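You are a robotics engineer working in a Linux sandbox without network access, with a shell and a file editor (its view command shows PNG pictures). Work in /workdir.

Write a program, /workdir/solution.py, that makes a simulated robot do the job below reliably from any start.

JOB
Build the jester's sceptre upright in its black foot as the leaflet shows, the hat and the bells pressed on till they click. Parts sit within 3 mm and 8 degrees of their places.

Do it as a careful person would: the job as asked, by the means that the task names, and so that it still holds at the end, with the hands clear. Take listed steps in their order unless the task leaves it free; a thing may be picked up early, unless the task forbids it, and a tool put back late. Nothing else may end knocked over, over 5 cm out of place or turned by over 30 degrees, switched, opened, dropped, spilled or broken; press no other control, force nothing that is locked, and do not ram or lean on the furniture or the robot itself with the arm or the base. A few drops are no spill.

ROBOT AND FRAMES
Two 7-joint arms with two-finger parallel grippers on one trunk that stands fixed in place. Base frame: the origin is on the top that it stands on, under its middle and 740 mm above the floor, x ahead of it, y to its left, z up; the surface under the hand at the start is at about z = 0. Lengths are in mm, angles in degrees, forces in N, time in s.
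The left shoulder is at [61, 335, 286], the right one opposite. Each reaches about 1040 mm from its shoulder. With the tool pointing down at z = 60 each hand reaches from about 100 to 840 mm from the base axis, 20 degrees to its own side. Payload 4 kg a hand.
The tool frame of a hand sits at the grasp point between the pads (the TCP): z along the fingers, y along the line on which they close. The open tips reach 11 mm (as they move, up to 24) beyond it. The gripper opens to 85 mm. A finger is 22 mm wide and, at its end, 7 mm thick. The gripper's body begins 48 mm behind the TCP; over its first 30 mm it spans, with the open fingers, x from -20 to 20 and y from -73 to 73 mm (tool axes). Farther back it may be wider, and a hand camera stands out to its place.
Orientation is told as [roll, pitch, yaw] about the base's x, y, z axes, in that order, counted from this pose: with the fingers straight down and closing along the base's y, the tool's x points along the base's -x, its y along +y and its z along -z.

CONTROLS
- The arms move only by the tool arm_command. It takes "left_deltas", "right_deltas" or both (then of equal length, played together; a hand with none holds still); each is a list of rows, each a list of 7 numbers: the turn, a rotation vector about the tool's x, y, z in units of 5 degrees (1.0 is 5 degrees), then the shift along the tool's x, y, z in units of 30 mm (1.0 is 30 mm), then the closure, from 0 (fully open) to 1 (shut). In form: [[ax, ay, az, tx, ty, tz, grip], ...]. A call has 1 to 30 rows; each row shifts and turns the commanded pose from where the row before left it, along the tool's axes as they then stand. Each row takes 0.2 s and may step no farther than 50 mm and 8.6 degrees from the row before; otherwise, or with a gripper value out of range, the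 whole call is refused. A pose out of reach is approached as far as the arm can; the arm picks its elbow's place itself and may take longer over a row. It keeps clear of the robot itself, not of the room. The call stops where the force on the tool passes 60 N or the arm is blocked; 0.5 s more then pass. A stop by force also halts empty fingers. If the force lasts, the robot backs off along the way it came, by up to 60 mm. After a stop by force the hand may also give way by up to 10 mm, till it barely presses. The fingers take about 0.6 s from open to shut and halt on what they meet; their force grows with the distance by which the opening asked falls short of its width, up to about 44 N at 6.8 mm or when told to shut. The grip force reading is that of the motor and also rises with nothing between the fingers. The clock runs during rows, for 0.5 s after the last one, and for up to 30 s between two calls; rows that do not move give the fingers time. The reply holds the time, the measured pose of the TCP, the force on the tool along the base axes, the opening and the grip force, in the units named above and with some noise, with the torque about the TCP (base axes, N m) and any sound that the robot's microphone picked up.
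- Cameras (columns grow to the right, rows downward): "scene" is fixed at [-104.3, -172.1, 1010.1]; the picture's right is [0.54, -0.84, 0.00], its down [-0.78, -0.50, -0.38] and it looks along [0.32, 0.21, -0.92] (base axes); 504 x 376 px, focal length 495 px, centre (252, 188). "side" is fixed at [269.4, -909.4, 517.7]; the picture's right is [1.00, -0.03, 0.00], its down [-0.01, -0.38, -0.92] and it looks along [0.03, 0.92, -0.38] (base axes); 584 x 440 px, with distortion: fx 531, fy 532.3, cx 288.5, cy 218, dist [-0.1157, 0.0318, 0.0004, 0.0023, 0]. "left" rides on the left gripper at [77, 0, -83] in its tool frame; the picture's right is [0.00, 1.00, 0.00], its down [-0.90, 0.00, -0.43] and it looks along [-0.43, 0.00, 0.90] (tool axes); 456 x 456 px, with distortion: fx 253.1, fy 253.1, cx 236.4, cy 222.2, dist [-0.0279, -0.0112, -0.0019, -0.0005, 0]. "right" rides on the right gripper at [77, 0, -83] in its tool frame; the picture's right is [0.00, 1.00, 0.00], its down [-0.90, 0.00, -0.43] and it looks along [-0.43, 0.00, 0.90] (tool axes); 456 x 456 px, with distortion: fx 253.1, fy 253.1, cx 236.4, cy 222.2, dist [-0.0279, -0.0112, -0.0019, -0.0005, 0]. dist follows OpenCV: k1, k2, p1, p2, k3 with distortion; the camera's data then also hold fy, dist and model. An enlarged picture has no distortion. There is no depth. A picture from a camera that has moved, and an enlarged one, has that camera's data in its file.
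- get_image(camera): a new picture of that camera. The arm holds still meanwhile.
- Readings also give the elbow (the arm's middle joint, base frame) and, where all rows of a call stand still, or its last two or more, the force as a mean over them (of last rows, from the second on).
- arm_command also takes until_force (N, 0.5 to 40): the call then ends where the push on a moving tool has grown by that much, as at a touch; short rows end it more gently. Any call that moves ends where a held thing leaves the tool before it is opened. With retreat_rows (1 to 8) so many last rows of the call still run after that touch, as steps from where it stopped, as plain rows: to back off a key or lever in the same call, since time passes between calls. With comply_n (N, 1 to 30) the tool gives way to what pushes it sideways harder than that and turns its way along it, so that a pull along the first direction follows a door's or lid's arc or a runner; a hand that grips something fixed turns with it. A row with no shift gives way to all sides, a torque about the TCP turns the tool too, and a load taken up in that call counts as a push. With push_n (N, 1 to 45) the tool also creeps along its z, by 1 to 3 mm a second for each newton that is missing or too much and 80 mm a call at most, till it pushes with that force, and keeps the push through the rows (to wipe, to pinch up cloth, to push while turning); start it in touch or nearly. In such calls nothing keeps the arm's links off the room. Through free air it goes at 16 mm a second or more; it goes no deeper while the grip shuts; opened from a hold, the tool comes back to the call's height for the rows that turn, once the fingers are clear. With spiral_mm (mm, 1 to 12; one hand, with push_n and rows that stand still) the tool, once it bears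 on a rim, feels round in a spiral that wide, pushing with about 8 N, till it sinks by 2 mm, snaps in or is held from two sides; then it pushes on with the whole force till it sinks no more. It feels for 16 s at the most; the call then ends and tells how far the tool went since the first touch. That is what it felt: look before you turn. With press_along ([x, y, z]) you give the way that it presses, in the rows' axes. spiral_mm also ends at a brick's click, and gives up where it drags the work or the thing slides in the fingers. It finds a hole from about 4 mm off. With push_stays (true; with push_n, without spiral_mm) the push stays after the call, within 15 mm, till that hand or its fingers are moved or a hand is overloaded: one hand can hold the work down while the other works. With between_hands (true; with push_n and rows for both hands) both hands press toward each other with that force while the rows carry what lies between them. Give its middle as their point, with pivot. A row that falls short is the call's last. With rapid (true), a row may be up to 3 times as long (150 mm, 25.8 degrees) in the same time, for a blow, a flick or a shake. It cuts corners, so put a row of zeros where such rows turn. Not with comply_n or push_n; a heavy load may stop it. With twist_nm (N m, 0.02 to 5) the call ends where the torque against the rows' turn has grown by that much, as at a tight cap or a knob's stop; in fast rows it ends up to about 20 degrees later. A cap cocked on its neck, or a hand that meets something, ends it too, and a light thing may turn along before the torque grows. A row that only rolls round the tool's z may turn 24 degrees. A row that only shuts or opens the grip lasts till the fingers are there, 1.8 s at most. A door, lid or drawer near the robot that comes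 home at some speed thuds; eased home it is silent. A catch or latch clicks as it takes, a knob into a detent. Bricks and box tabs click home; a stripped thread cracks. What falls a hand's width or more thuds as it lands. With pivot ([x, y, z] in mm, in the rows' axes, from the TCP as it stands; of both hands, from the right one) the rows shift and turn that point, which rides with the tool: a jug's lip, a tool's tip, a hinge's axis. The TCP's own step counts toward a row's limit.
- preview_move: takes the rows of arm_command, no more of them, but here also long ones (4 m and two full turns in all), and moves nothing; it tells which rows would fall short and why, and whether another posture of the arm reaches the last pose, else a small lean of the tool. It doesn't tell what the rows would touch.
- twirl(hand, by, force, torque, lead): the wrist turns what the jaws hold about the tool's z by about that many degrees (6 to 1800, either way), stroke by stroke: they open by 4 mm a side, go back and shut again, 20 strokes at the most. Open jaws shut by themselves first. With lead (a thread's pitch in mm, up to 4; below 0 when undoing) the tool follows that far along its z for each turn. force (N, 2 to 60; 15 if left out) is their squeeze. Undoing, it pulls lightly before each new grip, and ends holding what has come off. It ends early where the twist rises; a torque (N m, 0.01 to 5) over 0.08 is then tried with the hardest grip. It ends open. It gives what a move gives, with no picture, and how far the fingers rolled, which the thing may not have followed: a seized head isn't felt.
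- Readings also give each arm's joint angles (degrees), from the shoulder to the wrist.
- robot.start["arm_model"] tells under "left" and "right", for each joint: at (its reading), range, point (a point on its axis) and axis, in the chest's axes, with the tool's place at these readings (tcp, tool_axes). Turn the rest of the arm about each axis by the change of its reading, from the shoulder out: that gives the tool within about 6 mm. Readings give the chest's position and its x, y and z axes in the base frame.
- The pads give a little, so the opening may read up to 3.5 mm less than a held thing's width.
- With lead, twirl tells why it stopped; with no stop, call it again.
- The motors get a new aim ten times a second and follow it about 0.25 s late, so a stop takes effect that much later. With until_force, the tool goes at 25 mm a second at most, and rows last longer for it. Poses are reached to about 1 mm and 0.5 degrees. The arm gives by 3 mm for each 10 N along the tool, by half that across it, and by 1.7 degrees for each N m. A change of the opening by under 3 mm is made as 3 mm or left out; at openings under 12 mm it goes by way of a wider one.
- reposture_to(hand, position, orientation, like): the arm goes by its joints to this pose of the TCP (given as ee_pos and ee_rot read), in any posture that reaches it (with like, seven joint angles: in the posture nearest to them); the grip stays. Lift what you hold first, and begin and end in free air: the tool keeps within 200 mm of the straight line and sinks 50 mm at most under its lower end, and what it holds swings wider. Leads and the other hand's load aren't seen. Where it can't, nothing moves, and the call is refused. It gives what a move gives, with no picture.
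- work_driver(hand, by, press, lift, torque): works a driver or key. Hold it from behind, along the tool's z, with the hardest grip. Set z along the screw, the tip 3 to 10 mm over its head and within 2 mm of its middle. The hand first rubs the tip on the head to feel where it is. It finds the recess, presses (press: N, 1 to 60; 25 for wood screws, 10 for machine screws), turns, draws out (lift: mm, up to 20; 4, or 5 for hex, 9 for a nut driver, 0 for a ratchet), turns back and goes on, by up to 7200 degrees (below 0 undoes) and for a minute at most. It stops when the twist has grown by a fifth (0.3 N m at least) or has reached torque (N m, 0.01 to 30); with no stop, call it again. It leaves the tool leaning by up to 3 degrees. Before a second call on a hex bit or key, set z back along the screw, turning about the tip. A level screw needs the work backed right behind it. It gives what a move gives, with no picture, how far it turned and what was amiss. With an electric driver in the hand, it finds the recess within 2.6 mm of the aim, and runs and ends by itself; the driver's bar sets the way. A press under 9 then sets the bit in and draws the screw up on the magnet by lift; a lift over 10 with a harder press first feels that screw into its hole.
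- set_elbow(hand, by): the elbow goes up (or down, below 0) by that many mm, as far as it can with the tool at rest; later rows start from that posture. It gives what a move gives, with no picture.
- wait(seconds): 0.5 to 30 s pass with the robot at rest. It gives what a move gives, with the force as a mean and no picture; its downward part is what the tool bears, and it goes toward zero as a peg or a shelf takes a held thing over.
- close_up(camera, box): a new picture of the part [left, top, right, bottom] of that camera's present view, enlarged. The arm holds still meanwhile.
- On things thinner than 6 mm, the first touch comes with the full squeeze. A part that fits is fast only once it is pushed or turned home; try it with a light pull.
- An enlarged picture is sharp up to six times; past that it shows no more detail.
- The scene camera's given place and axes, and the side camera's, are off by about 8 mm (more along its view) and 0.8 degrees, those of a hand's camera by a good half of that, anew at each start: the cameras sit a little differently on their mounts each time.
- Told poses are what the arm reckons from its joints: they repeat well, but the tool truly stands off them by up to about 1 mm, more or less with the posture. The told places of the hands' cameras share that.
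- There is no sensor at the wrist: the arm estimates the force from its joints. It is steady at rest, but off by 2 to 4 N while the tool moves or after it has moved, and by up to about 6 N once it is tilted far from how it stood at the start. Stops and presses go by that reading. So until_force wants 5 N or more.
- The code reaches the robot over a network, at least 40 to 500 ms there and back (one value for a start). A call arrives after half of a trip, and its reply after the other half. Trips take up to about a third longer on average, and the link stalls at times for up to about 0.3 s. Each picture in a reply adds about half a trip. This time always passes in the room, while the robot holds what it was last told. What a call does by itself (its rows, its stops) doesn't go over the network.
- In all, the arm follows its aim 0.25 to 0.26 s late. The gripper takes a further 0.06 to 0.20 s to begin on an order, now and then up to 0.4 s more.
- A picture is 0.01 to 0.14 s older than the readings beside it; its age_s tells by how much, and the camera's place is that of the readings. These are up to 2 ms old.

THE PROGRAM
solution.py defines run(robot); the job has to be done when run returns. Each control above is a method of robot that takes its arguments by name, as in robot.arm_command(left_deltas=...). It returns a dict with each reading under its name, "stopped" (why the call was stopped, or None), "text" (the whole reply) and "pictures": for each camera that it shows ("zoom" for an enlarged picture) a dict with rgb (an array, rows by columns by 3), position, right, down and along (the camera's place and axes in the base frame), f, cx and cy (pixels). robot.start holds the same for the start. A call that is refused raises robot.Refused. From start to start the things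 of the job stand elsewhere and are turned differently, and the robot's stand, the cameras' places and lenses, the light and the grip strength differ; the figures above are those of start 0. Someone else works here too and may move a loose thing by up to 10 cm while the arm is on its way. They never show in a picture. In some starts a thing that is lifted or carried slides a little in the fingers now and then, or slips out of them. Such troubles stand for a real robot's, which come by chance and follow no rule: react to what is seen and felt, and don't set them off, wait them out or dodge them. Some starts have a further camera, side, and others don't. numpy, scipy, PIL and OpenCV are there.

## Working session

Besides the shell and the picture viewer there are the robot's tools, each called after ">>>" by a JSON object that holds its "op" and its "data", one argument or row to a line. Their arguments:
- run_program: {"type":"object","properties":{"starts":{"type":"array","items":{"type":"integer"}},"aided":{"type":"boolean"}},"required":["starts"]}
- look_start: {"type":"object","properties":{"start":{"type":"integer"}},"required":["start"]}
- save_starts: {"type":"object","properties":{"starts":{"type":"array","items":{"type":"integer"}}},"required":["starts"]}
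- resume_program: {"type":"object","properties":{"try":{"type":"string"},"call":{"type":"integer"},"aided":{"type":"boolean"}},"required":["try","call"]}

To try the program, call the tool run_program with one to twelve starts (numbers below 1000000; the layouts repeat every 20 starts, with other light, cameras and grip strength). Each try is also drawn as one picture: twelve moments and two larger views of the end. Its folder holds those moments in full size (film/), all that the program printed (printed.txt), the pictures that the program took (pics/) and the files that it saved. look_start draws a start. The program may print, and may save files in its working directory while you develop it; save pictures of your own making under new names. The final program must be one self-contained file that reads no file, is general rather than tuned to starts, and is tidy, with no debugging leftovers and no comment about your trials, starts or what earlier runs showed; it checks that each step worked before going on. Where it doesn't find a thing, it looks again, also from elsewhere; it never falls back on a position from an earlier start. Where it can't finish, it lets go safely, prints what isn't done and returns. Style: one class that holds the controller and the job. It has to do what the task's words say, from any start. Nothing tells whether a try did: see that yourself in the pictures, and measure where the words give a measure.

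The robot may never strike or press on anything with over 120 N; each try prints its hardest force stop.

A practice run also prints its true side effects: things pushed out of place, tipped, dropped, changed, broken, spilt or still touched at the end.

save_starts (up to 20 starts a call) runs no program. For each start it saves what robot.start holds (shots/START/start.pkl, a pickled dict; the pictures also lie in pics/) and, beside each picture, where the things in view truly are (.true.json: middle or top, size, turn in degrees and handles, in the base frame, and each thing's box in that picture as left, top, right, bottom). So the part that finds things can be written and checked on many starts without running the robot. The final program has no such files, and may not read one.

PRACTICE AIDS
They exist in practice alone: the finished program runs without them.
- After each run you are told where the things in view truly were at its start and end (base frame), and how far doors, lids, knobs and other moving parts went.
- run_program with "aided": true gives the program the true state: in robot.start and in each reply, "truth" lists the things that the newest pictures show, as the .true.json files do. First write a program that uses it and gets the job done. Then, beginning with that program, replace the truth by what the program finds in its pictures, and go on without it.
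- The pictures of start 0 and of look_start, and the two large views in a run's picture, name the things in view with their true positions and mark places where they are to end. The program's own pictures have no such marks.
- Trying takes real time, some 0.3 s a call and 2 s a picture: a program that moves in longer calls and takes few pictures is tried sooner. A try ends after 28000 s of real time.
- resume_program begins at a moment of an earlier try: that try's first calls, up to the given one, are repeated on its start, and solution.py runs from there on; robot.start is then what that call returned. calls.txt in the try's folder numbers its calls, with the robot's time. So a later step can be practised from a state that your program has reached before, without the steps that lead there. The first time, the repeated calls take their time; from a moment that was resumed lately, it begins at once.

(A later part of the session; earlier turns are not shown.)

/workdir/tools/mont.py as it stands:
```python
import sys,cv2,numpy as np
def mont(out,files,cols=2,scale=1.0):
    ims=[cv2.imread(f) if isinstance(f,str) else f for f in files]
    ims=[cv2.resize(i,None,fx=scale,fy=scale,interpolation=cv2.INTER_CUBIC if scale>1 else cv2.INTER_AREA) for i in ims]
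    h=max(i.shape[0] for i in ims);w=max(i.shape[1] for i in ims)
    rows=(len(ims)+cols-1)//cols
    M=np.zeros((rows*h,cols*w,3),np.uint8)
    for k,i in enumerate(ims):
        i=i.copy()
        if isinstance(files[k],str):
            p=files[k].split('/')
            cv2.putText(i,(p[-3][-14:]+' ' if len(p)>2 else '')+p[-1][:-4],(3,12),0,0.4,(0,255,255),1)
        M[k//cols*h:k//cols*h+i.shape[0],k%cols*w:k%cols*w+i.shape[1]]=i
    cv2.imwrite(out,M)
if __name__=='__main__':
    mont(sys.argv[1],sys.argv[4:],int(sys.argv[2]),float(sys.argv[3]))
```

```bash
cd /workdir && cat src/e_find.py src/x_collect.py
```

```text
    # ---- Finding the parts by their colours ----

    @staticmethod
    def colours(view):
        """A mask for each colour, with the board's wood as the measure of cast and brightness."""
        if view.colours is None:
            red, green, blue = cv2.split(np.log(cv2.GaussianBlur(view.rgb.astype(np.float32), (0, 0), 0.8) + 6))
            tint = red - green + 1j * (blue - green)
            wood = np.abs(tint - WOOD) < 0.14
            if wood.mean() > 0.05:
                tint += WOOD - np.median(tint[wood].real) - 1j * np.median(tint[wood].imag)
            light = blue - np.median(blue[wood] if wood.any() else blue)
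            hue, strength = np.angle(tint, deg=True), np.abs(tint)
            view.colours = {name: (np.abs(wrap(hue - angle)) < tolerance) & (strength > least)
                            for name, (angle, tolerance, least) in HUES.items()}
            view.colours.update(wood=np.abs(tint - WOOD) < 0.17, white=(strength < 0.19) & (light > 0.2),
                                black=(strength < 0.2) & (light < 0.2))
        return view.colours

    def unclaimed(self, view, name):
        """The picture's colour masks without what other known parts cover."""
        free = np.ones(view.rgb.shape[:2], np.uint8)
        for other in self.places.keys() - {name, "stand"}:
            balls = self.balls(other, self.places[other])
            depths = np.maximum(apply(inverse(self.eye(view)), balls[:, :3])[:, 2], 50)
            for pixel, radius in zip(self.project(view, balls[:, :3]), (balls[:, 3] + 2) * view.focal[0] / depths):
                cv2.circle(free, (int(pixel[0]), int(pixel[1])), int(radius), 0, -1)
        return {colour: free * mask for colour, mask in self.colours(view).items()}

    def sample(self, view, mask, points):
        return ndimage.map_coordinates(mask, self.project(view, points).T[::-1], order=0).T

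    def likeness(self, view, masks, marks, pose, shifts=np.zeros((1, 3))):
        """How well a part's colour marks agree with the picture, for each shift of its pose."""
        return sum(weight * self.sample(view, masks[colour], apply(pose, points) + shifts[:, None]).mean(1)
                   for colour, weight, points in marks)

    def ground(self, middle, half, step=3.0):
        """A grid of points on the board and on the table round it."""
        x, y = np.meshgrid(*(np.arange(at - far, at + far, step) for at, far in zip(middle, half)))
        points = np.c_[x.ravel(), y.ravel(), np.full(x.size, BOARD_TOP)]
        if self.board is None:
            return points
        points[:, 2] *= np.all(np.abs(points - self.board)[:, :2] < BOARD_HALF + 4, 1)
        return points[points[:, 0] < self.board[0] + BOARD_HALF[0] + 45]

    def overlooks(self, view, points):
        """Which points the picture shows from steeply enough above."""
        rays = self.eye(view)[:3, 3] - points
        return self.in_sight(view, points, 10) & (length(rays[..., :2]) < 0.85 * rays[..., 2])

    def locate(self, name, view, ground):
        """Where on this ground the view shows the part; None if it doesn't."""
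        best, highest, marks, masks = None, 0.95, MARKS[name], self.unclaimed(view, name)
        spots = ground[self.overlooks(view, ground + marks[0][2].mean(0))]
        spots = spots[self.likeness(view, masks, marks[:1], resting_poses(name)[0][0], spots) > 0.3 * marks[0][1]]
        for poses in resting_poses(name) if len(spots) else ():
            scores = np.array([self.likeness(view, masks, marks, pose, spots) for pose in poses])
            for _ in range(3):
                turn, index = np.unravel_index(scores.argmax(), scores.shape)
                score, near = scores[turn, index], length(spots - spots[index]) < 25
                if score < (0.75 if name == "foot" else 0.45):
                    break
                middle = spots[near & (scores[turn] > score - 0.05)].mean(0)
                pose, found = self.align_turned(
                    name, moved(poses[turn], middle), (0, 9, -9, 18, -18) if name in RUFFS else [0],
                    [view], (4, 4, 0, 0, 0, 6 * (name in ("hat", *RUFFS))), 5)
                if score + found > highest:
                    best, highest = pose, score + found
                scores[:, near] = 0
        return best

    def take_stock(self, view, names=MARKS):
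        """Brings the loose parts' places up to date with what the view shows."""
        for name in (name for name in names if name != "foot" and name not in self.built):
            pose = self.places.pop(name, None)
            if pose is None or (self.overlooks(view, self.balls(name, pose)[:, :3]).all()
                                and self.likeness(view, self.unclaimed(view, name), MARKS[name], pose) < 0.6):
                pose = self.locate(name, view, self.ground(self.board, BOARD_HALF + (150, 60)))
            if pose is not None:
                self.places[name] = pose
                if name == "stick":
                    self.places["stand"] = upright((*pose[:2, 3], BOARD_TOP))

    def find_foot(self, hand):
        """Looks over the table ahead for the foot, on whose board everything lies."""
        for x, y in product((280, 400), (-60, -220, 120)):
            point = np.array([x, y, BOARD_TOP])
            self.look_at(hand, point, 410 * UP, 170)
            foot = self.locate("foot", self.picture(hand), self.ground(point, (260, 330), 5))
            if foot is not None:
                self.places["foot"] = foot
                self.board = apply(foot, (45, 0, -BOARD_TOP))
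                return
        raise RuntimeError("the foot is nowhere to be seen")

    def survey(self, hand, wanted):
        """Looks over the board, from one place after another, until these parts have been seen afresh."""
        for name in wanted:
            self.places.pop(name, None)
        for x, y in ((0, -140), (0, 140), (60, 0), (-90, -200), (-90, 200), (-120, 0), (60, -220), (60, 220)):
            point = self.board + (x, y, BOARD_TOP)
            try:
                self.look_at(hand, point, 390 * UP, 170)
            except RuntimeError:
                continue
            self.take_stock(self.close_up(hand, point, 200), MARKS if self.calibrated else wanted)
            if self.places.keys() >= set(wanted):
                return
        raise RuntimeError("not found: " + ", ".join(name for name in wanted if name not in self.places))

    # ---- Measuring a loose part ----

    def find_face(self, poses, views):
        """The head's pose, among these and their turns about its hole, whose mask lies as the views show it."""
        around, up = np.meshgrid(np.arange(-180, 180, 2), np.arange(2, 34, 2))
        (_, brow), (corner, top), (cheek, _) = MASK
        mask = up < np.interp(abs(around), (0, corner), (brow, top))
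        mask &= abs(around) < np.interp(up, (0, top), (cheek, corner))
        level, rise, _ = np.moveaxis(heading(up), -1, 0)[..., None]
        normals = level * heading(around + 180) + rise * UP
        scores = np.zeros((len(poses), 180))
        for (index, pose), view in product(enumerate(poses), views):
            points = apply(pose, 21.8 * normals + 19 * UP)
            facing = ((normals @ pose[:3, :3].T) * unit(self.eye(view)[:3, 3] - points)).sum(-1) > 0.1
            purple = self.sample(view, self.colours(view)["purple"], points)
            votes = (purple - 0.4) * facing * self.in_sight(view, points)
            scores[index] += [(np.roll(mask, step, 1) * votes).sum() for step in range(180)]
        index, step = np.unravel_index(scores.argmax(), scores.shape)
        return poses[index] @ upright(yaw=2 * step)

    def find_hole(self, name, middle, views):
        """The pose of a round part about this middle that lays its rims on the edges in the views."""
        part, rise = SHAPES[name], np.linspace(0 if name in BEADS else -1, 1, 4000)[:, None]
        axes = heading(137.508 * np.arange(len(rise))) * np.sqrt(1 - rise ** 2) + rise * UP
        turns = Rotation.from_rotvec([-swing_to(axis) for axis in axes], degrees=True).as_matrix()
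        rims = part.edges[part.edges[:, 5] == 0]
        points, tangents, scores = middle + (rims[:, :3] - part.middle) @ turns, rims[:, 3:] @ turns, 0
        for view in views:
            pixels = self.project(view, points)
            normals = unit(self.project(view, points + 0.1 * tangents) - pixels)[..., ::-1] * (1, -1)
            facing = unit(points - middle) @ unit(self.eye(view)[:3, 3] - middle) > 0.35
            scores += ((self.agreement(view, pixels, normals) - 0.15) * facing).sum(1)
        return frame(middle, swing_to(axes[np.argmax(scores)])) @ frame(-part.middle)

    def examine_all_round(self, hand, name, pose, view):
        """Fits a part that may lie any way round to this view and more from the sides."""
        views, middle = [view], apply(pose, SHAPES[name].middle)
        for side in bearing(middle - self.stand(hand)) + np.array([90, 180, 270, 0]):
            with suppress(RuntimeError):
                self.look_at(hand, middle, 150 * UP + 120 * heading(side), 20)
                views.append(self.picture_of(hand, name, pose))
        if name in ROUND:
            for _ in range(2):
                pose, _ = self.align(f"ball of {name}", pose, views, (5, 5, 6, 0, 0, 0), 9)
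            middle = apply(pose, SHAPES[name].middle)
            pose = self.find_hole(name, middle, views)
            if name == "head":
                pose = self.find_face([pose, turned(pose, 180 * pose[:3, 0], middle)], views)
            return self.align(name, pose, views, (1, 1, 1, 3, 3, 3), 0)
        for _ in range(3):
            pose, score = self.align_turned(name, pose, (0, 9, -9, 18, -18), views, (5, 5, 6, 9, 9, 6), 9)
        return pose, score

    def examine(self, hand, name, like=None):
        """Measures a loose part from above; False if it is no longer there."""
        pose, part = self.places[name], SHAPES[name]
        point = apply(pose, STICK_LENGTH * UP if name == "stick" else part.middle)
        self.look_at(hand, point, {"stick": 135, "hat": 230}.get(name, 185) * UP, 55 if name == "hat" else 30, like)
        self.take_stock(self.picture(hand))
        if name not in self.places or length(apply(self.places[name], part.middle) - apply(pose, part.middle)) > 25:
            return False
        pose = self.places[name]
        view = self.picture_of(hand, name, pose)
        if name == "hat":
            pose = self.locate(name, view, self.ground(pose[:3, 3], (25, 25), 2))
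            if pose is None:
                return False
        rise, lean = (5, 1) if name in RUFFS else (0.7, 0) if name in ROUND else (0.7, 2)
        play = (4, 4, rise, lean, lean, 6 * (name in ("hat", *RUFFS)))
        pose, score = self.align_turned(name, pose, (0, 9, -9, 18, -18) if name in RUFFS else [0], [view], play, 6)
        if name == "head":
            pose, score = self.align(name, self.find_face([pose], [view]), [view], (1, 1, 0.5, 1, 1, 3), 1)
        if name != "stick" and (name in self.upset or score < 0.6):
            pose, score = self.examine_all_round(hand, name, pose, view)
        if score > 0.35:
            self.places[name] = pose
        return score > 0.35

import pickle, time
def log(*a):
    with open('log.txt','a') as f: print(*a,file=f)
NAMES={'striped stick':'stick','large lilac ruff':'lilac ruff','small pink ruff':'pink ruff','jester head':'head','jester hat':'hat','iron foot':'foot',**{b:b for b in BEADS}}
def true_pose(t):
    return upright(t['centre'],t['yaw'])@frame(turn=(t['tilt'],0,0))@upright((0,0,-t['size'][2]/2),90)
class Spy:
    def __init__(s,r): s.r=r;s.start=r.start;s.Refused=r.Refused;s.truth={};s.bells=[];s.see(r.start);s.n=0
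    def see(s,rep):
        bells=[]
        for t in rep.get('truth',[]):
            if t['name'] in NAMES: s.truth[NAMES[t['name']]]=t
            if t['name']=='gold bell': bells.append(t)
        free=list(BELLS)
        D=lambda t,b: length(np.array(t['centre'])-s.truth[b]['centre']) if b in s.truth else 50
        for t in sorted(bells,key=lambda t:min(D(t,b) for b in BELLS)):
            b=min(free,key=lambda b:D(t,b));free.remove(b);s.truth[b]=t
    def __getattr__(s,k):
        def call(**a):
            rep=getattr(s.r,k)(**a);s.see(rep);s.n+=1
            for l in rep['text'].split('\n'):
                if k not in('close_up','get_image') and not l.startswith(('left_','right_','chest','time_s','every row')) and k not in('set_elbow','preview_move') and 'joints allow' not in l and 'as much as was asked' not in l: log('   !',s.n,k,l[:250])
            return rep
        return call
def brief(x):
    if isinstance(x,np.ndarray) and x.shape==(4,4): return f"({x[0,3]:.1f},{x[1,3]:.1f},{x[2,3]:.1f} y{yaw_of(x):.1f} t{tilt_of(x):.1f})"
    if isinstance(x,(float,np.floating)): return f"{x:.1f}"
    return str(x)[:40] if isinstance(x,(str,int,list,set,tuple)) else ''
class Dev(SceptreBuilder):
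    data=None;stage=''
    def view(s,c,p):
        v=super().view(c,p)
        if s.data is not None:
            v.id=len(s.data);s.data.append((s.stage,s.held and s.held.name,SimpleNamespace(**vars(v)),dict(s.robot.truth),dict(s.places),dict(s.correction),s.held and s.held.grasp))
        return v
    quiet=0
    def locate(s,n,v,g):
        s.quiet+=1;r=super().locate(n,v,g);views=[v];s.quiet-=1
        if r is not None: log('    locate',n,views[0].id,brief(r),s.err(n,r))
        return r
    def err(s,n,P):
        n={'tip':'stick','handle':'stick','tenon':'stick'}.get(n,n)
        if n not in s.robot.truth: return ''
        T=min((true_pose(s.robot.truth[b]) for b in (BELLS if n in BELLS else [n]) if b in s.robot.truth),key=lambda T:length((T-P)[:3,3]))
        return f"err {(apply(P,SHAPES[n].middle*(n in ROUND))-apply(T,SHAPES[n].middle*(n in ROUND))).round(1)} y{wrap(yaw_of(P)-yaw_of(T),45 if n in RUFFS else 1e-3 if n in BEADS+BELLS else 360):.0f} T{tilt_of(T):.0f}"
    def align_turned(s,n,P,turns,views,*a):
        s.quiet+=1;r=super().align_turned(n,P,turns,views,*a);s.quiet-=1
        if not s.quiet: log('    fit',n,views[-1].id,brief(r[0]),f"{r[1]:.2f}",s.err(n,r[0]))
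        return r
    def align(s,n,P,views,*a):
        r=super().align(n,P,views,*a)
        if not s.quiet: log('    fit',n,views[-1].id,brief(r[0]),f"{r[1]:.2f}",s.err(n,r[0]))
        return r
def traced(k):
    def f(s,*a):
        s.stage=k;log('' if k=='add' else ' ',k,f"#{s.robot.n}",*map(brief,a),*([a[1].hand,round(a[1].cost),round(a[1].turn),s.to_polar(a[1].hand,a[1].grip).round()] if k=='grip' else [brief(s.tool(s.held.hand)@s.held.grasp),s.gap(s.held.hand)] if k=='let_go' else []))
        try: r=getattr(SceptreBuilder,k)(s,*a)
        except Exception as e:
            if k in('add','get_ready','put_back'): log('FAIL',k,f"#{s.robot.n}",e)
            raise
        return r
    return f
for k in 'add get_ready park survey calibrate examine grip measure_sceptre insert let_go inspect turn_back press put_back'.split(): setattr(Dev,k,traced(k))
def run(robot):
    s=Dev(Spy(robot));t=time.time();s.data=[]
    try: s.build()
    finally:
        pickle.dump((s.data,None,s.cameras),open('data.pkl','wb'));log('real',round(time.time()-t),'cpu',round(time.process_time()))
```

```bash
cd /workdir && cat src/f_job.py; cat tools/resume.py tools/fake.py tmp/code1.txt tools/ed.py
```

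```text
    # ---- Choosing how to hold a part ----

    def grips(self, name, pose):
        """Tool poses that take the part where it rests, each with a cost."""
        part = SHAPES[name]
        reach, middle = finger_reach(part.width), apply(pose, part.middle)
        if name == "stick":
            return [(upright(apply(pose, 172 * UP), yaw) @ DOWN, 0) for yaw in yaw_of(pose) + np.arange(0, 360, 90)]
        if name == "hat" and tilt_of(pose) > 45:
            side = np.sign(pose[2, 0])
            return [(pose @ frame(8 * UP, (0, side * (90 - slant), 0)) @ upright((reach - 6) * UP, yaw) @ DOWN,
                     abs(slant - 10) / 2) for slant in (-23, -10, 0, 10, 20) for yaw in (0, 180)]
        step = 180 if name == "hat" else 45 if name in RUFFS else 15
        lowest = middle[2] - part.middle[2] + {"head": 7, "hat": 3}.get(name, 1.6)
        if name in RUFFS:
            lowest -= np.clip(lowest - BOARD_TOP - 3, 0, 5.5)
        grips = []
        for yaw in yaw_of(pose) + 90 + np.arange(0, 360, step):
            for lean in (0, 8, -8, 16, -16, 24, -24):
                aside = np.clip(-lean / 3.5, -6, 6) * (name != "hat")
                cosine, sine, _ = heading(abs(lean))
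                tips = (middle[2] - lowest - (10 - abs(aside)) * sine) / cosine
                grips.append((upright(middle, yaw) @ frame(turn=(0, lean, 0)) @ frame((aside, 0, reach - tips)) @ DOWN,
                              2.5 * abs(lean)))
        return grips

    def seat(self, name):
        """Where the part belongs."""
        if name == "stick":
            return upright(apply(self.places["foot"], SOCKET_FLOOR * UP), yaw_of(self.places["foot"]))
        if name in BELLS:
            peg = PEGS[sum(bell in self.built for bell in BELLS)]
            return upright(apply(self.places["hat"], peg))
        return upright(apply(self.places["stick"], SEATS[name] * UP), yaw_of(self.places["foot"]))

    def opening(self, name):
        return 30.0 if name == "stick" else SHAPES[name].width + 11.0

    def plan(self, name):
        """The easiest hand, grip and turn that bring a part onto the sceptre or, if it lies over, nearer upright."""
        pose, seat, gap = self.places[name], self.seat(name), self.opening(name)
        lying = name in ROUND and tilt_of(pose) > 30
        if lying:
            swing = swing_to(pose[:3, 2]) * min(60 / tilt_of(pose), 1)
            seat = turned(pose, -swing, apply(pose, SHAPES[name].middle))
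        plans = []
        for hand in HANDS:
            balls = self.obstacles(hand, [name])
            grips = [(grip, cost + 4 * max(9 - room, 0) + 200 * abs(grip[:3, 1] @ pose[:3, 2]))
                     for grip, cost in self.grips(name, pose)
                     if (room := self.hand_room(grip, gap, balls)) > 0.5
                     and self.hand_room(grip @ frame(-50 * UP), gap, balls) > 3]
            if not grips:
                continue
            costs = [cost for _, cost in grips] + self.strain(hand, [grip for grip, _ in grips])
            balls = self.obstacles(hand, [name] if lying else [name, *set(self.built) - set(BELLS)])
            options = []
            for index in np.argsort(costs)[:24 if lying or name in ("head", "hat", *RUFFS) else 4]:
                grip = grips[index][0]
                for turn, cost in [(0, 0)] if lying else self.turns(name, pose, grip):
                    goal = seat @ upright(yaw=turn) @ inverse(pose) @ grip
                    room = self.hand_room(goal, gap, balls)
                    if room > 3:
                        options.append((costs[index] + cost + 3 * max(18 - room, 0), grip, turn, moved(goal, 50 * UP)))
            if not options:
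                continue
            costs = [option[0] for option in options] + self.strain(hand, [option[3] for option in options])
            costs += [length(turn_of(goal @ inverse(grip))) / 40 for _, grip, _, goal in options]
            costs += 6 * (hand != self.at_work) + 15 * len(self.setbacks[hand])
            costs += max(length(pose[:3, 3] - self.stand(hand)) - 520, 0) / 8
            _, grip, turn, _ = options[np.argmin(costs)]
            plans.append(SimpleNamespace(cost=costs.min(), hand=hand, grip=grip, turn=turn, lying=lying,
                                         rest=seat if lying else pose))
        best = min(plans, key=lambda plan: plan.cost, default=None)
        if best is None or best.cost > 300:
            raise RuntimeError(f"no hand can take the {name} where it is")
        return best

    @staticmethod
    def turns(name, pose, grip):
        """The turns about its hole with which a part may go on, each with a cost."""
        if name in BEADS + BELLS or tilt_of(pose) > 45:
            turns = wrap(np.arange(0, 360, 15) - yaw_of(inverse(pose) @ grip @ DOWN))
            return [(turn, abs(turn) / 15 * (name == "hat")) for turn in turns]
        return [(turn, 60 * (turn != 0)) for turn in range(0, 360, 45 if name in RUFFS else 360)]

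    # ---- Taking a part ----

    def take(self, name):
        """Finds the part, also if it has been moved meanwhile, stands it up if need be, grips it and lifts it."""
        for _ in range(8):
            plan = self.plan(name)
            hand, before = plan.hand, self.places[name]
            self.set_jaws(hand, self.opening(name))
            if not self.examine(hand, name, plan.grip):
                if self.places.get(name, before) is before:
                    self.survey(hand, [name])
                continue
            plan = self.plan(name)
            if plan.hand != hand:
                continue
            self.travel(hand, plan.grip @ frame((-70 if name == "stick" else -55) * UP))
            pose = self.places[name]
            close = self.picture_of(hand, name, pose)
            seen, score = self.align(name, pose, [close], (1.5, 1.5, 0, 0, 0, 0), 3)
            if score > 0.35 and length((seen - pose)[:3, 3]) < 2.5:
                self.grip(name, plan)
                if not plan.lying:
                    return
                self.put_back()
        raise RuntimeError(f"the {name} cannot be made out")

    def grip(self, name, plan):
        hand, start = plan.hand, self.aim[plan.hand]
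        if not self.slide(hand, plan.grip, 5, until_force=8):
            self.slide(hand, start)
            self.setbacks[hand].append(plan.grip)
            raise RuntimeError(f"the fingers touched something beside the {name}")
        self.settle(hand, plan.grip)
        self.set_jaws(hand, 0)
        if abs(self.gap(hand) - SHAPES[name].width) > 3.5:
            self.set_jaws(hand, self.opening(name))
            self.slide(hand, start)
            raise RuntimeError(f"the fingers missed the {name}")
        self.held = SimpleNamespace(name=name, hand=hand, turn=plan.turn, rest=plan.rest,
                                    grasp=inverse(self.tool(hand)) @ self.places[name])
        self.slide(hand, moved(self.aim[hand], 60 * UP), 7)

    def measure_grasp(self):
        """Checks that the part is still in the fingers and measures anew how it sits there."""
        held = self.held
        if self.gap(held.hand) < 0.6 * SHAPES[held.name].width:
            raise RuntimeError(f"the {held.name} slipped out of the fingers")
        name = "handle" if held.name == "stick" else held.name
        view = self.picture_of(held.hand, name, self.tool(held.hand) @ held.grasp, 8)
        keyed = name in ("hat", *RUFFS)
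        pose, score = self.align_turned(name, view.tool @ held.grasp, (0, 7, -7, 15, -15, 22, -22) if keyed else [0], [view],
                                        (2, 0.7, 2.5, 3, 3, 6 * keyed), 6, view.tool[:3, :3])
        if score < 0.4:
            raise RuntimeError(f"the {held.name} sits askew in the fingers")
        if held.name == "stick":
            found, score = self.align_turned("tenon", pose, (0, 12, -12, 24, -24), [view], (0.3, 0.3, 0, 0, 0, 6), 0)
            pose = found if score > 0.55 else pose
        held.grasp = inverse(view.tool) @ pose

    # ---- Putting it on ----

    def measure_sceptre(self, hand, name, like):
        """Measures from above the socket, the stick's tip or the hat, whichever takes this part."""
        base = "foot" if name == "stick" else "hat" if name in BELLS else "stick"
        seen, away, span, play = {"foot": ("foot", 290, 55, (3, 3, 0, 0, 0, 2)), "stick": ("tip", 150, 20, (4, 4, 0, 0, 0, 0)),
                                  "hat": ("hat", 205, 50, (3, 3, 1, 1, 1, 4))}[base]
        pose = self.places[base]
        for aside in np.array([(0, 0, 0), (30, 0, 20), (-15, -25, 20)]):
            self.look_at(hand, apply(pose, SHAPES[seen].middle), away * UP + aside, span, like)
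            found, score = self.align(seen, pose, [self.picture_of(hand, seen, pose, 8)], play, 7)
            if score > 0.35:
                if base == "stick":
                    root = self.seat("stick")
                    found = root @ frame(turn=swing_to(apply(inverse(root) @ found, SHAPES["tip"].middle)))
                self.places[base] = found
                return
        raise RuntimeError(f"the {base} is not where it was")

    def mount(self, name):
        """Carries the held part over its place, sets it on and lets go."""
        held = self.held
        self.measure_grasp()
        goal = self.seat(name) @ upright(yaw=held.turn) @ inverse(held.grasp)
        self.measure_sceptre(held.hand, name, goal if tilt_of(goal @ DOWN) < 45 else None)
        self.insert(self.seat(name) @ upright(yaw=held.turn))
        self.built.append(name)

    def way_in(self):
        """Heights over its seat at which the held part first meets it, is let go, and counts as on."""
        name = self.held.name
        if name == "stick":
            return FOOT_HEIGHT - SOCKET_FLOOR, -1.5, 4
        if name in BELLS:
            return PEG_LENGTH, 0, PEG_LENGTH - 2.3
        mouth = STICK_LENGTH - SEATS[name]
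        if name == "hat":
            return mouth, 3, 7
        tips = finger_reach(SHAPES[name].width) + 1.5
        lowest = max(max(mouth - PALM_DEPTH, tips) - self.held.grasp[2, 3], 0.3)
        return mouth, lowest, lowest + 10

    def insert(self, seat):
        """Lowers the held part onto a seat, feeling round for the way in where it is blocked, and lets go."""
        held, hand = self.held, self.held.hand
        mouth = height = self.way_in()[0]

        def tool_at(over, aside=(0, 0, 0)):
            return moved(seat @ frame(over * UP), aside) @ inverse(held.grasp)

        self.travel(hand, tool_at(mouth + 20))
        self.measure_grasp()
        self.slide(hand, tool_at(mouth + 8), 5, until_force=8)
        self.measure_grasp()
        self.clicked, ahead = False, yaw_of(self.aim[hand] @ DOWN)
        for aside in (*np.zeros((2, 3)), *1.3 * heading(ahead + np.array([0, 180, 90, 270])),
                      *2.4 * heading(ahead + np.arange(0, 360, 45))):
            self.slide(hand, tool_at(height + 3.5, aside), 5)
            self.settle(hand, tool_at(height + 3.5, aside))
            self.slide(hand, tool_at(self.way_in()[1], aside), np.clip(mouth / 12, 1.2, 3), until_force=6)
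            self.measure_grasp()
            height = (inverse(seat) @ self.tool(hand) @ held.grasp)[2, 3]
            if height < self.way_in()[2] or self.clicked:
                self.let_go(seat, mouth - height)
                return
            self.slide(hand, moved(self.aim[hand], 3.5 * UP), 5)
        self.slide(hand, tool_at(mouth + 25), 5)
        raise RuntimeError(f"the {held.name} does not go on")

    def let_go(self, pose, depth):
        """Opens the fingers on a part that now rests in this pose, and draws them clear of it."""
        name, hand = self.held.name, self.held.hand
        self.set_jaws(hand, self.opening(name))
        self.held, self.places[name] = None, pose
        if tilt_of(self.aim[hand] @ DOWN) > 45:
            self.slide(hand, self.aim[hand] @ frame(-55 * UP), 10)
        else:
            self.slide(hand, moved(self.aim[hand], (depth + (60 if name == "hat" else 35)) * UP), 10)

    def inspect(self, name):
        """Checks by sight that a part sits at its height on the sceptre; gives how far it is turned off."""
        hand, pose = self.at_work or "right", self.places[name]
        keyed = name in ("head", "hat", *RUFFS)
        top = apply(self.places["stick"], STICK_LENGTH * UP)
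        for away in [None] * (name not in ("head", "hat")) + [(0, 0, 205), (70, 0, 190), (0, -70, 190)]:
            if away:
                self.look_at(hand, top, np.array(away), 50)
            view = self.picture_of(hand, name, pose)
            turns = (0, 8, -8, 16, -16) if keyed else [0]
            if name == "head":
                turns = [self.face_turn(view, self.align(name, pose, [view], (2, 2, 0, 0, 0, 0), 4)[0])]
            found, score = self.align_turned(name, pose, turns, [view], (1, 1, 1.5, 1, 1, 6 * keyed), 4)
            if score > 0.4 and length((found - pose)[:3, 3]) < 4.5:
                self.places[name] = found if keyed else pose
                return keyed * wrap(yaw_of(found) - yaw_of(self.places["foot"]), 45 if name in RUFFS else 360)
        self.built.remove(name)
        self.upset.add(name)
        del self.places[name]
        raise RuntimeError(f"the {name} did not stay on")

    def turn_back(self, name, angle):
        """Grips a part on the stick once more and turns it back by this angle."""
        hand, pose = self.at_work, self.places[name]
        self.set_jaws(hand, self.opening(name))
        grips, costs = zip(*self.grips(name, pose @ upright(yaw=-angle / 2)))
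        costs = costs + length(turn_of(np.array(grips) @ inverse(self.aim[hand]))) / 10
        midway = self.easiest(hand, grips, costs, 3, self.built)
        first, last = (turned(midway, side * angle / 2 * pose[:3, 2], pose[:3, 3]) for side in (1, -1))
        depth = STICK_LENGTH - SEATS[name]
        self.travel(hand, moved(first, (depth + (60 if name == "hat" else 25)) * UP))
        start = self.aim[hand]
        if self.slide(hand, first, 5, until_force=8):
            self.settle(hand, first)
            self.set_jaws(hand, 0)
            self.slide(hand, moved(first, UP))
            self.slide(hand, moved(last, UP))
            self.set_jaws(hand, self.opening(name))
            self.places[name] = pose @ upright(yaw=-angle)
        self.slide(hand, moved(self.aim[hand], (start - self.aim[hand])[2, 3] * UP), 10)

    def press(self, name):
        """Sets the fingertips on the hat's band or on a bell and presses it home."""
        hand, pose = self.at_work, self.places[name]
        gap, top, step = (22, 18, 180) if name == "hat" else (0, 15.4, 15)
        self.set_jaws(hand, gap)
        point = apply(pose, top * UP) + (finger_reach(gap) + 45) * UP
        poses = np.array([upright(point, yaw_of(pose) + 90 + yaw) @ DOWN for yaw in range(0, 360, step)])
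        above = self.easiest(hand, poses, length(turn_of(poses @ inverse(self.aim[hand]))) / 10, 3)
        start = moved(above, -40 * UP)
        self.travel(hand, above)
        if self.slide(hand, start, 5, until_force=8):
            self.settle(hand, start)
            self.push_till_click(hand, start, finger_reach(gap) * UP)
        self.slide(hand, above, 10)

    def push_till_click(self, hand, start, tip):
        """Pushes down harder and harder, keeping the yielding tool upright, in place and free of side load."""
        idle = self.force(hand)
        self.slide(hand, moved(start, -10 * UP), 1.5, until_force=5)
        aim = self.aim[hand]
        while not self.clicked:
            push, drift = self.force(hand) - idle, apply(self.tool(hand), tip) - apply(start, tip)
            aim = turned(aim, turn_of(start @ inverse(self.tool(hand))), apply(aim, tip))
            aim = moved(aim, (0.12 * push - 0.5 * drift) * (1, 1, 0) - 2 * UP)
            if push[2] > HARDEST_PRESS or drift[2] < -11 or length(drift[:2]) > 6 or not self.play(hand, [aim]):
                break
            self.aim[hand] = aim
        self.slide(hand, start, 5)

    # ---- The job ----

    def add(self, name):
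        """Does one step of the leaflet, or what is left of it."""
        if name not in self.built:
            if name not in self.places:
                self.survey(self.at_work or "right", [name])
            self.take(name)
            self.mount(name)
        for _ in range(7):
            angle = self.inspect(name)
            if abs(angle) < 2.5 or self.clicked:
                break
            self.turn_back(name, np.clip(angle, -70, 70))
        if abs(angle) > 7:
            raise RuntimeError(f"the {name} is turned off by {angle:.0f} degrees")
        if name in ("hat", *BELLS) and not self.clicked:
            self.press(name)
            self.inspect(name)
            if not self.clicked:
                raise RuntimeError(f"the {name} did not click")
        self.finished.append(name)

    def put_back(self):
        """Empties the hand: a part that it still holds goes back to where it was taken."""
        held = self.held
        if held is None:
            return
        self.upset.add(held.name)
        self.note(self.robot.wait(seconds=1))
        if self.gap(held.hand) < 0.6 * SHAPES[held.name].width:
            self.held = None
            del self.places[held.name]
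            return
        if held.name == "stick":
            self.insert(held.rest)
            return
        self.travel(held.hand, moved(held.rest, 25 * UP) @ inverse(held.grasp))
        self.slide(held.hand, moved(self.aim[held.hand], -32 * UP), 2, until_force=6)
        self.let_go(held.rest, 25)

    def persist(self, step, *arguments):
        """Does a step, beginning anew with empty hands where it goes wrong."""
        self.setbacks = {hand: [] for hand in HANDS}
        for attempt in range(1, ATTEMPTS + 1):
            try:
                return step(*arguments)
            except (RuntimeError, self.robot.Refused) as trouble:
                print(f"Trouble: {trouble}")
                self.put_back()
                if attempt == ATTEMPTS:
                    raise

    def get_ready(self):
        for hand in HANDS:
            self.park(hand)
        self.find_foot("right")
        self.survey("right", ["stick"])
        for hand in HANDS:
            self.calibrate(hand)
        self.survey("right", ORDER)

    def build(self):
        try:
            self.persist(self.get_ready)
            for name in ORDER:
                self.persist(self.add, name)
            print("The sceptre is built.")
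        except (RuntimeError, self.robot.Refused):
            print("Not done:", ", ".join(name for name in ORDER if name not in self.finished))
        if self.at_work:
            try:
                self.park(self.at_work)
            except (RuntimeError, self.robot.Refused) as trouble:
                print(f"Trouble: {trouble}")


def run(robot):
    SceptreBuilder(robot).build()
"python3 tools/resume.py 014_35 PICTURE_INDEX < code : dev solution.py that restores the state kept with that picture and runs the code (s = builder)"
import sys,pickle,base64,os,textwrap
os.system('bash /workdir/tools/mk.sh')
n,st=sys.argv[1].split('_');data,_,cams=pickle.load(open(f'/workdir/runs/{n}_start{st}/data.pkl','rb'));d=data[int(sys.argv[2])]
start=pickle.load(open(f'/workdir/shots/{int(st)%20}/start.pkl','rb'))
blob=base64.b64encode(pickle.dumps((start['arm_model'],d[4],d[5],d[2].camera,d[1],d[6])))
open('/workdir/solution.py','a').write(f'''
def run(robot):
    import base64
    arms,places,corr,hand,held,grasp=pickle.loads(base64.b64decode({blob!r}))
    r=Spy(robot);r.start=dict(r.wait(seconds=.5));r.start['arm_model']=arms;r.start['pictures']={{h:r.get_image(camera=h)['pictures'][h] for h in HANDS}}
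    s=Dev(r);s.data=[];s.places=places;s.correction=corr;s.calibrated=set(HANDS);s.at_work=hand;s.board=apply(places['foot'],(45,0,-11));t=time.time()
    s.built=[n for n in ORDER if n in places and n!=held and length((places[n]-places['foot'])[:2,3])<48];s.finished=list(s.built)
    for h in HANDS: s.closure[h]=float(np.clip(1-s.gap(h)/OPEN,0,1))
    if held: s.held=SimpleNamespace(name=held,hand=hand,turn=0,rest=places[held],grasp=grasp);s.closure[hand]=1.
    try:
{textwrap.indent(sys.stdin.read()," "*8)}
    finally:
        pickle.dump((s.data,None,s.cameras),open('data.pkl','wb'));log('real',round(time.time()-t))
''')
"""kinematic stand-in; exec after the solution source"""
import pickle,json,glob
class Fake:
    class Refused(Exception):pass
    def __init__(s,start):
        s.start=pickle.load(open(f'/workdir/shots/{start}/start.pkl','rb'))
        s.k=SceptreBuilder(s);s.q={h:s.k.joints(h) for h in HANDS};s.T={h:s.k.kinematics(h,s.q[h][None])[0][0] for h in HANDS};s.g={h:85. for h in HANDS};s.width=0;s.rows=0
        s.start.update(s.rep())
        for h in HANDS: s.start['pictures'][h].update(s.cam(h))
        s.truth=[]
        for f in glob.glob(f'/workdir/shots/{start}/pics/*.true.json'):
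            for t in json.load(open(f))['things']:
                if not any(t['name']==u['name'] and t.get('centre')==u.get('centre') for u in s.truth): s.truth.append(t)
    def cam(s,h):
        C=s.T[h]@MOUNT;return dict(position=C[:3,3],right=C[:3,0],down=C[:3,1],along=C[:3,2])
    def rep(s,text=''):
        r={'stopped':None,'text':text,'chest position':s.start['chest position'],'time_s':s.rows*.2}
        for h in HANDS:
            r.update({h+'_ee_pos':list(s.T[h][:3,3]),h+'_ee_rot':list(Rotation.from_matrix((s.T[h]@DOWN)[:3,:3]).as_euler('xyz',degrees=True)),h+'_finger_gap':s.g[h],h+'_wrist_force':[0,0,0],h+'_joint angles':list(s.q[h]),h+'_gripper_force':0})
        return r
    def ik(s,h,q,T):
        lo,hi=np.transpose(s.k.arms[h]['range'])
        for _ in range(12):
            P,pl,ax=[x[0] for x in s.k.kinematics(h,q[None])]
            e=np.r_[(T-P)[:3,3]/300,np.radians(turn_of(T@inverse(P)))]
            if length(e)<1e-4:break
            J=np.c_[np.cross(ax,P[:3,3]-pl)/300,ax]
            q=np.clip(q+np.clip(np.degrees(J@np.linalg.solve(J.T@J+1e-4*np.eye(6),e)),-20,20),lo,hi)
        return q,length(e)<.01
    def follow(s,h,rows):
        q,T=s.q[h],s.T[h]
        for r in rows:
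            N=T@frame(np.array(r[3:6])*30,np.array(r[:3])*5);q2,ok=s.ik(h,q,N)
            if not ok:return q,T,False
            q,T=q2,N
        return q,T,True
    def arm_command(s,left_deltas=None,right_deltas=None,**k):
        h,rows=('left',left_deltas) if left_deltas else('right',right_deltas)
        assert len(rows)<=30 and all(length(r[:3])*5<8.6 and length(r[3:6])*30<50 for r in rows)
        s.q[h],s.T[h],ok=s.follow(h,rows);s.g[h]=max(85*(1-rows[-1][6]),s.width);s.rows+=len(rows);s.q3=max(getattr(s,'q3',0),abs(s.q[h][2])*(s.rows>80))
        return s.rep('' if ok else 'out of reach')
    def preview_move(s,left_deltas=None,right_deltas=None):
        h,rows=('left',left_deltas) if left_deltas else('right',right_deltas)
        assert len(rows)<=30
        return {'text':'ok' if s.follow(h,rows)[2] else 'short'}
    def reposture_to(s,hand,position,orientation,like):
        T=frame(position,Rotation.from_euler('xyz',orientation,degrees=True).as_rotvec(degrees=True))@DOWN
        s.q[hand],ok=s.ik(hand,np.array(like),T);assert ok;s.T[hand]=T;return s.rep()
    def set_elbow(s,hand,by):
        q=s.q[hand].copy()
        for _ in range(40):
            c=[s.ik(hand,q+np.eye(7)[2]*d,s.T[hand]) for d in(0,-8,8)]
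            z=[s.k.kinematics(hand,t[None])[1][0,3,2]-1e3*(not ok) for t,ok in c]
            if np.argmax(z)==0:break
            q=c[np.argmax(z)][0]
        s.q[hand]=q;s.elbows=getattr(s,'elbows',0)+1;return s.rep()
def setup(start,cls=None):
    f=Fake(start);s=(cls or SceptreBuilder)(f);b=iter(BELLS)
    for t in f.truth:
        n=NAMES.get(t['name']) or (next(b) if t['name']=='gold bell' else None)
        if n:s.places[n]=true_pose(t)
    s.places['foot']=upright(s.places['stick'][:3,3]*(1,1,0)+(-120,215,11))
    s.places['stand']=upright(s.places['stick'][:3,3]*(1,1,0)+11*UP);s.board=s.places['foot'][:3,3]*(1,1,0)+(45,0,0)
    return f,s
s.built=[];s.finished=[];s.upset=set(ORDER);s.at_work=None
with suppress(RuntimeError): s.survey('right',ORDER)
for n in ORDER[1:]:
    if n not in s.places: log('MISSING',n);continue
    try:
        try: h=s.plan(n).hand
        except RuntimeError as e: log('FAIL',e);h='right'
        s.set_jaws(h,s.opening(n));ok=s.examine(h,n);log('RESULT',n,ok,brief(s.places.get(n)),s.err(n,s.places[n]) if n in s.places else '')
        p=s.plan(n);log('PLAN',p.hand,round(p.cost),p.lying)
    except RuntimeError as e: log('FAIL',n,e)
import re,glob
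def sub(a,b,n=1):
    hits=[(f,open(f).read()) for f in sorted(glob.glob('/workdir/src/*.py'))];hits=[(f,t) for f,t in hits if a in t]
    c=sum(t.count(a) for f,t in hits)
    assert c==n or (n is None and c),(c,a)
    for f,t in hits: open(f,'w').write(t.replace(a,b))
def method(name,new):
    "replace a whole method of the class"
    for f in sorted(glob.glob('/workdir/src/[b-f]*.py')):
        t=open(f).read();m=re.search(r'^    def %s\(.*?(?=^\n*(    def |    @|    # ----|def )|\Z)'%name,t,re.S|re.M)
        if m: open(f,'w').write(t[:m.start()]+new.strip('\n')+'\n'+t[m.end():]);return
    raise KeyError(name)
```

```bash
cd /workdir && grep -n "face_turn" src/*.py src_v1/*.py; diff src_v1/e_find.py src/e_find.py | head -80; python3 -m pyflakes --version; cat tools/off.py; cat runs/018_start3/log.txt | grep -E "RESULT|PLAN|FAIL|MISSING"
```

```text
src/f_job.py:236:                turns = [self.face_turn(view, self.align(name, pose, [view], (2, 2, 0, 0, 0, 0), 4)[0])]
src_v1/e_find.py:113:    def face_turn(self, view, pose):
src_v1/e_find.py:144:            pose, score = self.align_turned(name, pose, [self.face_turn(view, pose)], [view], (1, 1, 0.5, 1, 1, 3), 1)
src_v1/f_job.py:225:                turns = [self.face_turn(view, self.align(name, pose, [view], (2, 2, 0, 0, 0, 0), 4)[0])]
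30a31,33
>     def sample(self, view, mask, points):
>         return ndimage.map_coordinates(mask, self.project(view, points).T[::-1], order=0).T
> 
33,37c36,37
<         score = 0
<         for colour, weight, points in marks:
<             pixels = self.project(view, apply(pose, points) + shifts[:, None])
<             score = score + weight * ndimage.map_coordinates(masks[colour], pixels.T[::-1], order=0).mean(0)
<         return score
---
>         return sum(weight * self.sample(view, masks[colour], apply(pose, points) + shifts[:, None]).mean(1)
>                    for colour, weight, points in marks)
80c80
<                 pose = self.locate(name, view, self.ground(self.board, BOARD_HALF + 60))
---
>                 pose = self.locate(name, view, self.ground(self.board, BOARD_HALF + (150, 60)))
113,114c113,116
<     def face_turn(self, view, pose):
<         """By how much the head in this pose must be turned for its mask to lie where the picture shows it."""
---
>     # ---- Measuring a loose part ----
> 
>     def find_face(self, poses, views):
>         """The head's pose, among these and their turns about its hole, whose mask lies as the views show it."""
115a118,120
>         (_, brow), (corner, top), (cheek, _) = MASK
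>         mask = up < np.interp(abs(around), (0, corner), (brow, top))
>         mask &= abs(around) < np.interp(up, (0, top), (cheek, corner))
118,124c123,164
<         points = apply(pose, 21.8 * normals + 19 * UP)
<         facing = ((normals @ pose[:3, :3].T) * unit(self.eye(view)[:3, 3] - points)).sum(-1) > 0.1
<         purple = ndimage.map_coordinates(self.colours(view)["purple"], self.project(view, points).T[::-1], order=0).T
<         votes = (purple - 0.4) * facing * self.in_sight(view, points)
<         (_, brow), (corner, top), (cheek, _) = MASK
<         mask = (up < np.interp(abs(around), (0, corner), (brow, top))) & (abs(around) < np.interp(up, (0, top), (cheek, corner)))
<         return wrap(2 * np.argmax([(np.roll(mask, step, 1) * votes).sum() for step in range(180)]))
---
>         scores = np.zeros((len(poses), 180))
>         for (index, pose), view in product(enumerate(poses), views):
>             points = apply(pose, 21.8 * normals + 19 * UP)
>             facing = ((normals @ pose[:3, :3].T) * unit(self.eye(view)[:3, 3] - points)).sum(-1) > 0.1
>             purple = self.sample(view, self.colours(view)["purple"], points)
>             votes = (purple - 0.4) * facing * self.in_sight(view, points)
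>             scores[index] += [(np.roll(mask, step, 1) * votes).sum() for step in range(180)]
>         index, step = np.unravel_index(scores.argmax(), scores.shape)
>         return poses[index] @ upright(yaw=2 * step)
> 
>     def find_hole(self, name, middle, views):
>         """The pose of a round part about this middle that lays its rims on the edges in the views."""
>         part, rise = SHAPES[name], np.linspace(0 if name in BEADS else -1, 1, 4000)[:, None]
>         axes = heading(137.508 * np.arange(len(rise))) * np.sqrt(1 - rise ** 2) + rise * UP
>         turns = Rotation.from_rotvec([-swing_to(axis) for axis in axes], degrees=True).as_matrix()
>         rims = part.edges[part.edges[:, 5] == 0]
>         points, tangents, scores = middle + (rims[:, :3] - part.middle) @ turns, rims[:, 3:] @ turns, 0
>         for view in views:
>             pixels = self.project(view, points)
>             normals = unit(self.project(view, points + 0.1 * tangents) - pixels)[..., ::-1] * (1, -1)
>             facing = unit(points - middle) @ unit(self.eye(view)[:3, 3] - middle) > 0.35
>             scores += ((self.agreement(view, pixels, normals) - 0.15) * facing).sum(1)
>         return frame(middle, swing_to(axes[np.argmax(scores)])) @ frame(-part.middle)
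> 
>     def examine_all_round(self, hand, name, pose, view):
>         """Fits a part that may lie any way round to this view and more from the sides."""
>         views, middle = [view], apply(pose, SHAPES[name].middle)
>         for side in bearing(middle - self.stand(hand)) + np.array([90, 180, 270, 0]):
>             with suppress(RuntimeError):
>                 self.look_at(hand, middle, 150 * UP + 120 * heading(side), 20)
>                 views.append(self.picture_of(hand, name, pose))
>         if name in ROUND:
>             for _ in range(2):
>                 pose, _ = self.align(f"ball of {name}", pose, views, (5, 5, 6, 0, 0, 0), 9)
>             middle = apply(pose, SHAPES[name].middle)
>             pose = self.find_hole(name, middle, views)
>             if name == "head":
>                 pose = self.find_face([pose, turned(pose, 180 * pose[:3, 0], middle)], views)
>             return self.align(name, pose, views, (1, 1, 1, 3, 3, 3), 0)
>         for _ in range(3):
>             pose, score = self.align_turned(name, pose, (0, 9, -9, 18, -18), views, (5, 5, 6, 9, 9, 6), 9)
>         return pose, score
import os
exec(''.join(open(f'/workdir/src/{n}.py').read() for n in 'a_head b_shapes c_motion d_vision e_find f_job x_collect'.split() if os.path.exists(f'/workdir/src/{n}.py')));exec(open('/workdir/tools/fake.py').read())
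import sys;sys.path.insert(0,'/workdir/tools')
from mont import mont
np.set_printoptions(suppress=True,precision=2,linewidth=200)
RUNS=['009_start0']+[f'010_start{i}' for i in(1,2,3)]+[f'011_start{i}' for i in(5,7,9,11,12,13)]
def load(R,cal=True):
    data,_,cams=pickle.load(open(f'/workdir/runs/{R}/data.pkl','rb'))
    f,s=setup(int(R.split('start')[1])%20);s.cameras=cams
    if cal: s.correction,s.places['foot']=pickle.load(open(f'/workdir/tmp/cal_{R}.pkl','rb'))
    return s,data
def draw(s,v,items,label='',size=456):
    k=size/v.rgb.shape[1];im=v.rgb[...,::-1].astype(np.float32);im=np.clip(im*min(2,220/np.percentile(im,99)),0,255).astype(np.uint8)
    im=cv2.resize(im,None,fx=k,fy=k,interpolation=cv2.INTER_CUBIC)
    for n,P in items:
        for p in s.trace(v,n,P)[1]: cv2.circle(im,tuple(int(x) for x in np.round(((p+.5)*k-.5)*8)),7,(255,255,0),-1,cv2.LINE_AA,3)
    cv2.putText(im,label,(3,13),0,.45,(0,255,255),1);return im
def profile(items,rs,zs):
    """edge evidence for level circles over (z, r); items: (builder, view, pose)"""
    E=np.zeros((len(zs),len(rs)));a=np.arange(0,360,4.)
    for s,v,P in items:
        S=s.slopes(v)
        for i,z in enumerate(zs):
            pts=rs[:,None,None]*heading(a)+z*UP
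            px=s.project(v,apply(P,pts));t=unit(s.project(v,apply(P,pts+.1*heading(a+90)))-px)
            xx,yy,xy=np.moveaxis(cv2.remap(S,np.float32(px),None,cv2.INTER_LINEAR),2,0)
            ac=t[...,1]**2*xx+t[...,0]**2*yy-2*t[...,0]*t[...,1]*xy
            E[i]+=np.sqrt(np.sqrt(np.maximum(ac-2*(xx+yy-ac),0))).mean(1)
    return E/len(items)
def peaks(E,rs,zs,n=10):
    m=(E==ndimage.maximum_filter(E,(9,5)));i,j=np.nonzero(m);o=np.argsort(-E[i,j])[:n]
    return [(f'z{zs[i[k]]:.1f} r{rs[j[k]]:.2f} {E[i[k],j[k]]:.2f}') for k in o]
FAIL no hand can take the green bead where it is
RESULT green bead True (375.1,130.7,11.2 y-0.0 t0.3) err [ 1.1 -1.3  0.2] y-0 T180
FAIL green bead no hand can take the green bead where it is
FAIL no hand can take the yellow bead where it is
RESULT yellow bead True (415.8,23.7,11.3 y0.0 t0.7) err [ 0.7 -1.2  0.3] y-0 T180
FAIL yellow bead no hand can take the yellow bead where it is
FAIL no hand can take the red bead where it is
RESULT red bead False (335.3,166.2,11.0 y0.0 t0.0) err [-0.7  0.2 -5. ] y0 T57
FAIL red bead no hand can take the red bead where it is
FAIL no hand can take the lilac ruff where it is
RESULT lilac ruff True (413.4,140.7,19.2 y1.0 t0.4) err [ 0.4 -1.3 -0.3] y-0 T0
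FAIL lilac ruff no hand can take the lilac ruff where it is
RESULT pink ruff True (322.5,331.0,7.2 y-16.2 t18.6) err [-0.6 -1.6 -6.1] y1 T161
PLAN right 115 False
RESULT head True (405.2,-8.8,11.5 y47.6 t2.1) err [ 0.8 -0.3  0.5] y-0 T0
PLAN right 2 False
RESULT hat True (266.6,-184.1,33.2 y-92.5 t113.6) err [ 0.  -0.2  0.5] y4 T113
PLAN right 17 False
FAIL no hand can take the bell 1 where it is
RESULT bell 1 False (441.4,-162.5,11.0 y0.0 t0.0) err [ 0.9 -2.4 -1.1] y0 T100
FAIL bell 1 no hand can take the bell 1 where it is
FAIL no hand can take the bell 2 where it is
RESULT bell 2 True (373.2,-53.7,22.5 y-3.6 t117.7) err [-0.7 -0.9 -0. ] y0 T120
FAIL bell 2 no hand can take the bell 2 where it is
FAIL no hand can take the bell 3 where it is
RESULT bell 3 False (296.3,-78.9,11.0 y0.0 t0.0) err [ 0.5 -0.9 -0.4] y0 T152
FAIL bell 3 no hand can take the bell 3 where it is
python3.13: No module named pyflakes
```

```bash
cd /workdir && cat tmp/p.py; cat tools/sum.py; ls runs | tail -30; ls runs/018_start3 runs/018_start3/film | head -30
```

```text
exec(open('solution.py').read());exec(open('tools/fake.py').read())
import sys
for st in map(int,sys.argv[1:]):
    f,s=setup(st);out=[];stage='park'
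    try:
        for h in HANDS:s.park(h)
        for n in ('stick',*BEADS,*RUFFS,'head','hat',*BELLS):
            stage=n+' plan';p=s.plan(n);h=p.hand;P=s.places[n];out.append(f"{h[0]}{p.cost:.0f}");f.width=0
            top=apply(P,204*UP if n=='stick' else SHAPES[n].middle);stage=n+' look'
            s.look_from(h,top+(135 if n=='stick' else 185)*UP,top,p.grip);s.set_jaws(h,s.opening(n));stage=n+' pre'
            s.travel(h,p.grip@frame(-(70 if n=='stick' else 55)*UP));assert s.slide(h,p.grip);f.width=SHAPES[n].width;s.set_jaws(h,0)
            s.held=SimpleNamespace(hand=h,name=n,grasp=inverse(s.tool(h))@P);assert s.slide(h,moved(s.aim[h],60*UP))
            seat=s.seat(n)@upright(yaw=p.turn);mouth=41 if n=='stick' else seat[2,3]+5.5 if n in BELLS else 225
            above=moved(seat,(mouth-seat[2,3])*UP);lying=tilt_of(P)>45;stage=n+' look2'
            if n!='stick' and not lying:s.look_from(h,above[:3,3]+150*UP,above[:3,3],p.goal)
            stage=n+' above';s.travel(h,moved(above,20*UP)@inverse(s.held.grasp));assert s.slide(h,moved(s.aim[h],-30*UP))
            if lying:out.append(str(f.q[h].round())+str(s.to_polar(h,s.aim[h])[3:].round()))
            s.set_jaws(h,s.opening(n));s.held=None;s.places[n]=seat
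            stage=n+' back';assert s.slide(h,s.aim[h]@frame(-50*UP) if lying else moved(s.aim[h],(max(mouth,225)+75-s.aim[h][2,3])*UP))
            if lying:stage='top';s.look_from(h,above[:3,3]+185*UP,above[:3,3])
            s.places[n]=s.seat(n);s.built.append(n)
        print(st,*out,f.rows,getattr(f,"elbows",0),round(f.q3),flush=True)
    except (RuntimeError,AssertionError) as e:print(st,*out,'FAIL',stage,e,f.q[h].round(),flush=True)
"odd lines of a batch's logs: python3 tools/sum.py 013"
import sys,glob,re
for d in sorted(glob.glob(f'/workdir/runs/{sys.argv[1]}*'),key=lambda d:int(d.split('start')[1])):
    L=open(d+'/log.txt').read().split('\n');print('==',d.split('/')[-1],L[-2]);part=stage='';seen={}
    for l in L:
        w=l.split()
        if not w: continue
        odd=False
        if w[0]=='add': part=' '.join(w[2:])
        if w[0] in('fit','locate'):
            m=re.search(r'\) (\d\.\d\d)',l);e=re.search(r'err \[(.*?)\] y(-?\d+)',l)
            odd=bool(m and float(m[1])<.55 and not(w[1]=='tenon' and stage=='insert')) or bool(e and part and (max(abs(float(x)) for x in e[1].split())>2.6 or (abs(int(e[2]))>5 and w[1] not in('head','tenon'))))
            odd|=w[0]=='locate' and part!='' and w[1]!='hat'
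        elif w[0] in('!','FAIL'): odd='snap' not in l and not(stage=='press' and 'touch' in l)
        else:
            stage=w[0];odd=w[0] in('turn_back','put_back') or(w[0]=='survey' and part)
        if odd:
            k=(part,stage,w[0]);seen[k]=seen.get(k,0)+1
            if seen[k]<=2: print(f'  [{part}/{stage}]',re.sub(' +',' ',l.strip())[:130])
012_start14
012_start4
012_start5
013_start20
013_start21
013_start22
013_start23
013_start24
013_start27
013_start30
013_start34
014_start26
014_start28
014_start29
014_start31
014_start32
014_start33
014_start35
014_start36
014_start37
014_start38
014_start39
014_start45
015_start35
016_start35
017_start1
017_start2
017_start3
017_start6
018_start3
runs/018_start3:
calls.txt
data.pkl
film
film.png
log.txt
pics
printed.txt
solution.py

runs/018_start3/film:
00_0s.png
01_30s.png
02_73s.png
03_98s.png
04_143s.png
05_185s.png
06_261s.png
07_323s.png
08_447s.png
09_533s.png
10_694s.png
11_756s.png
```

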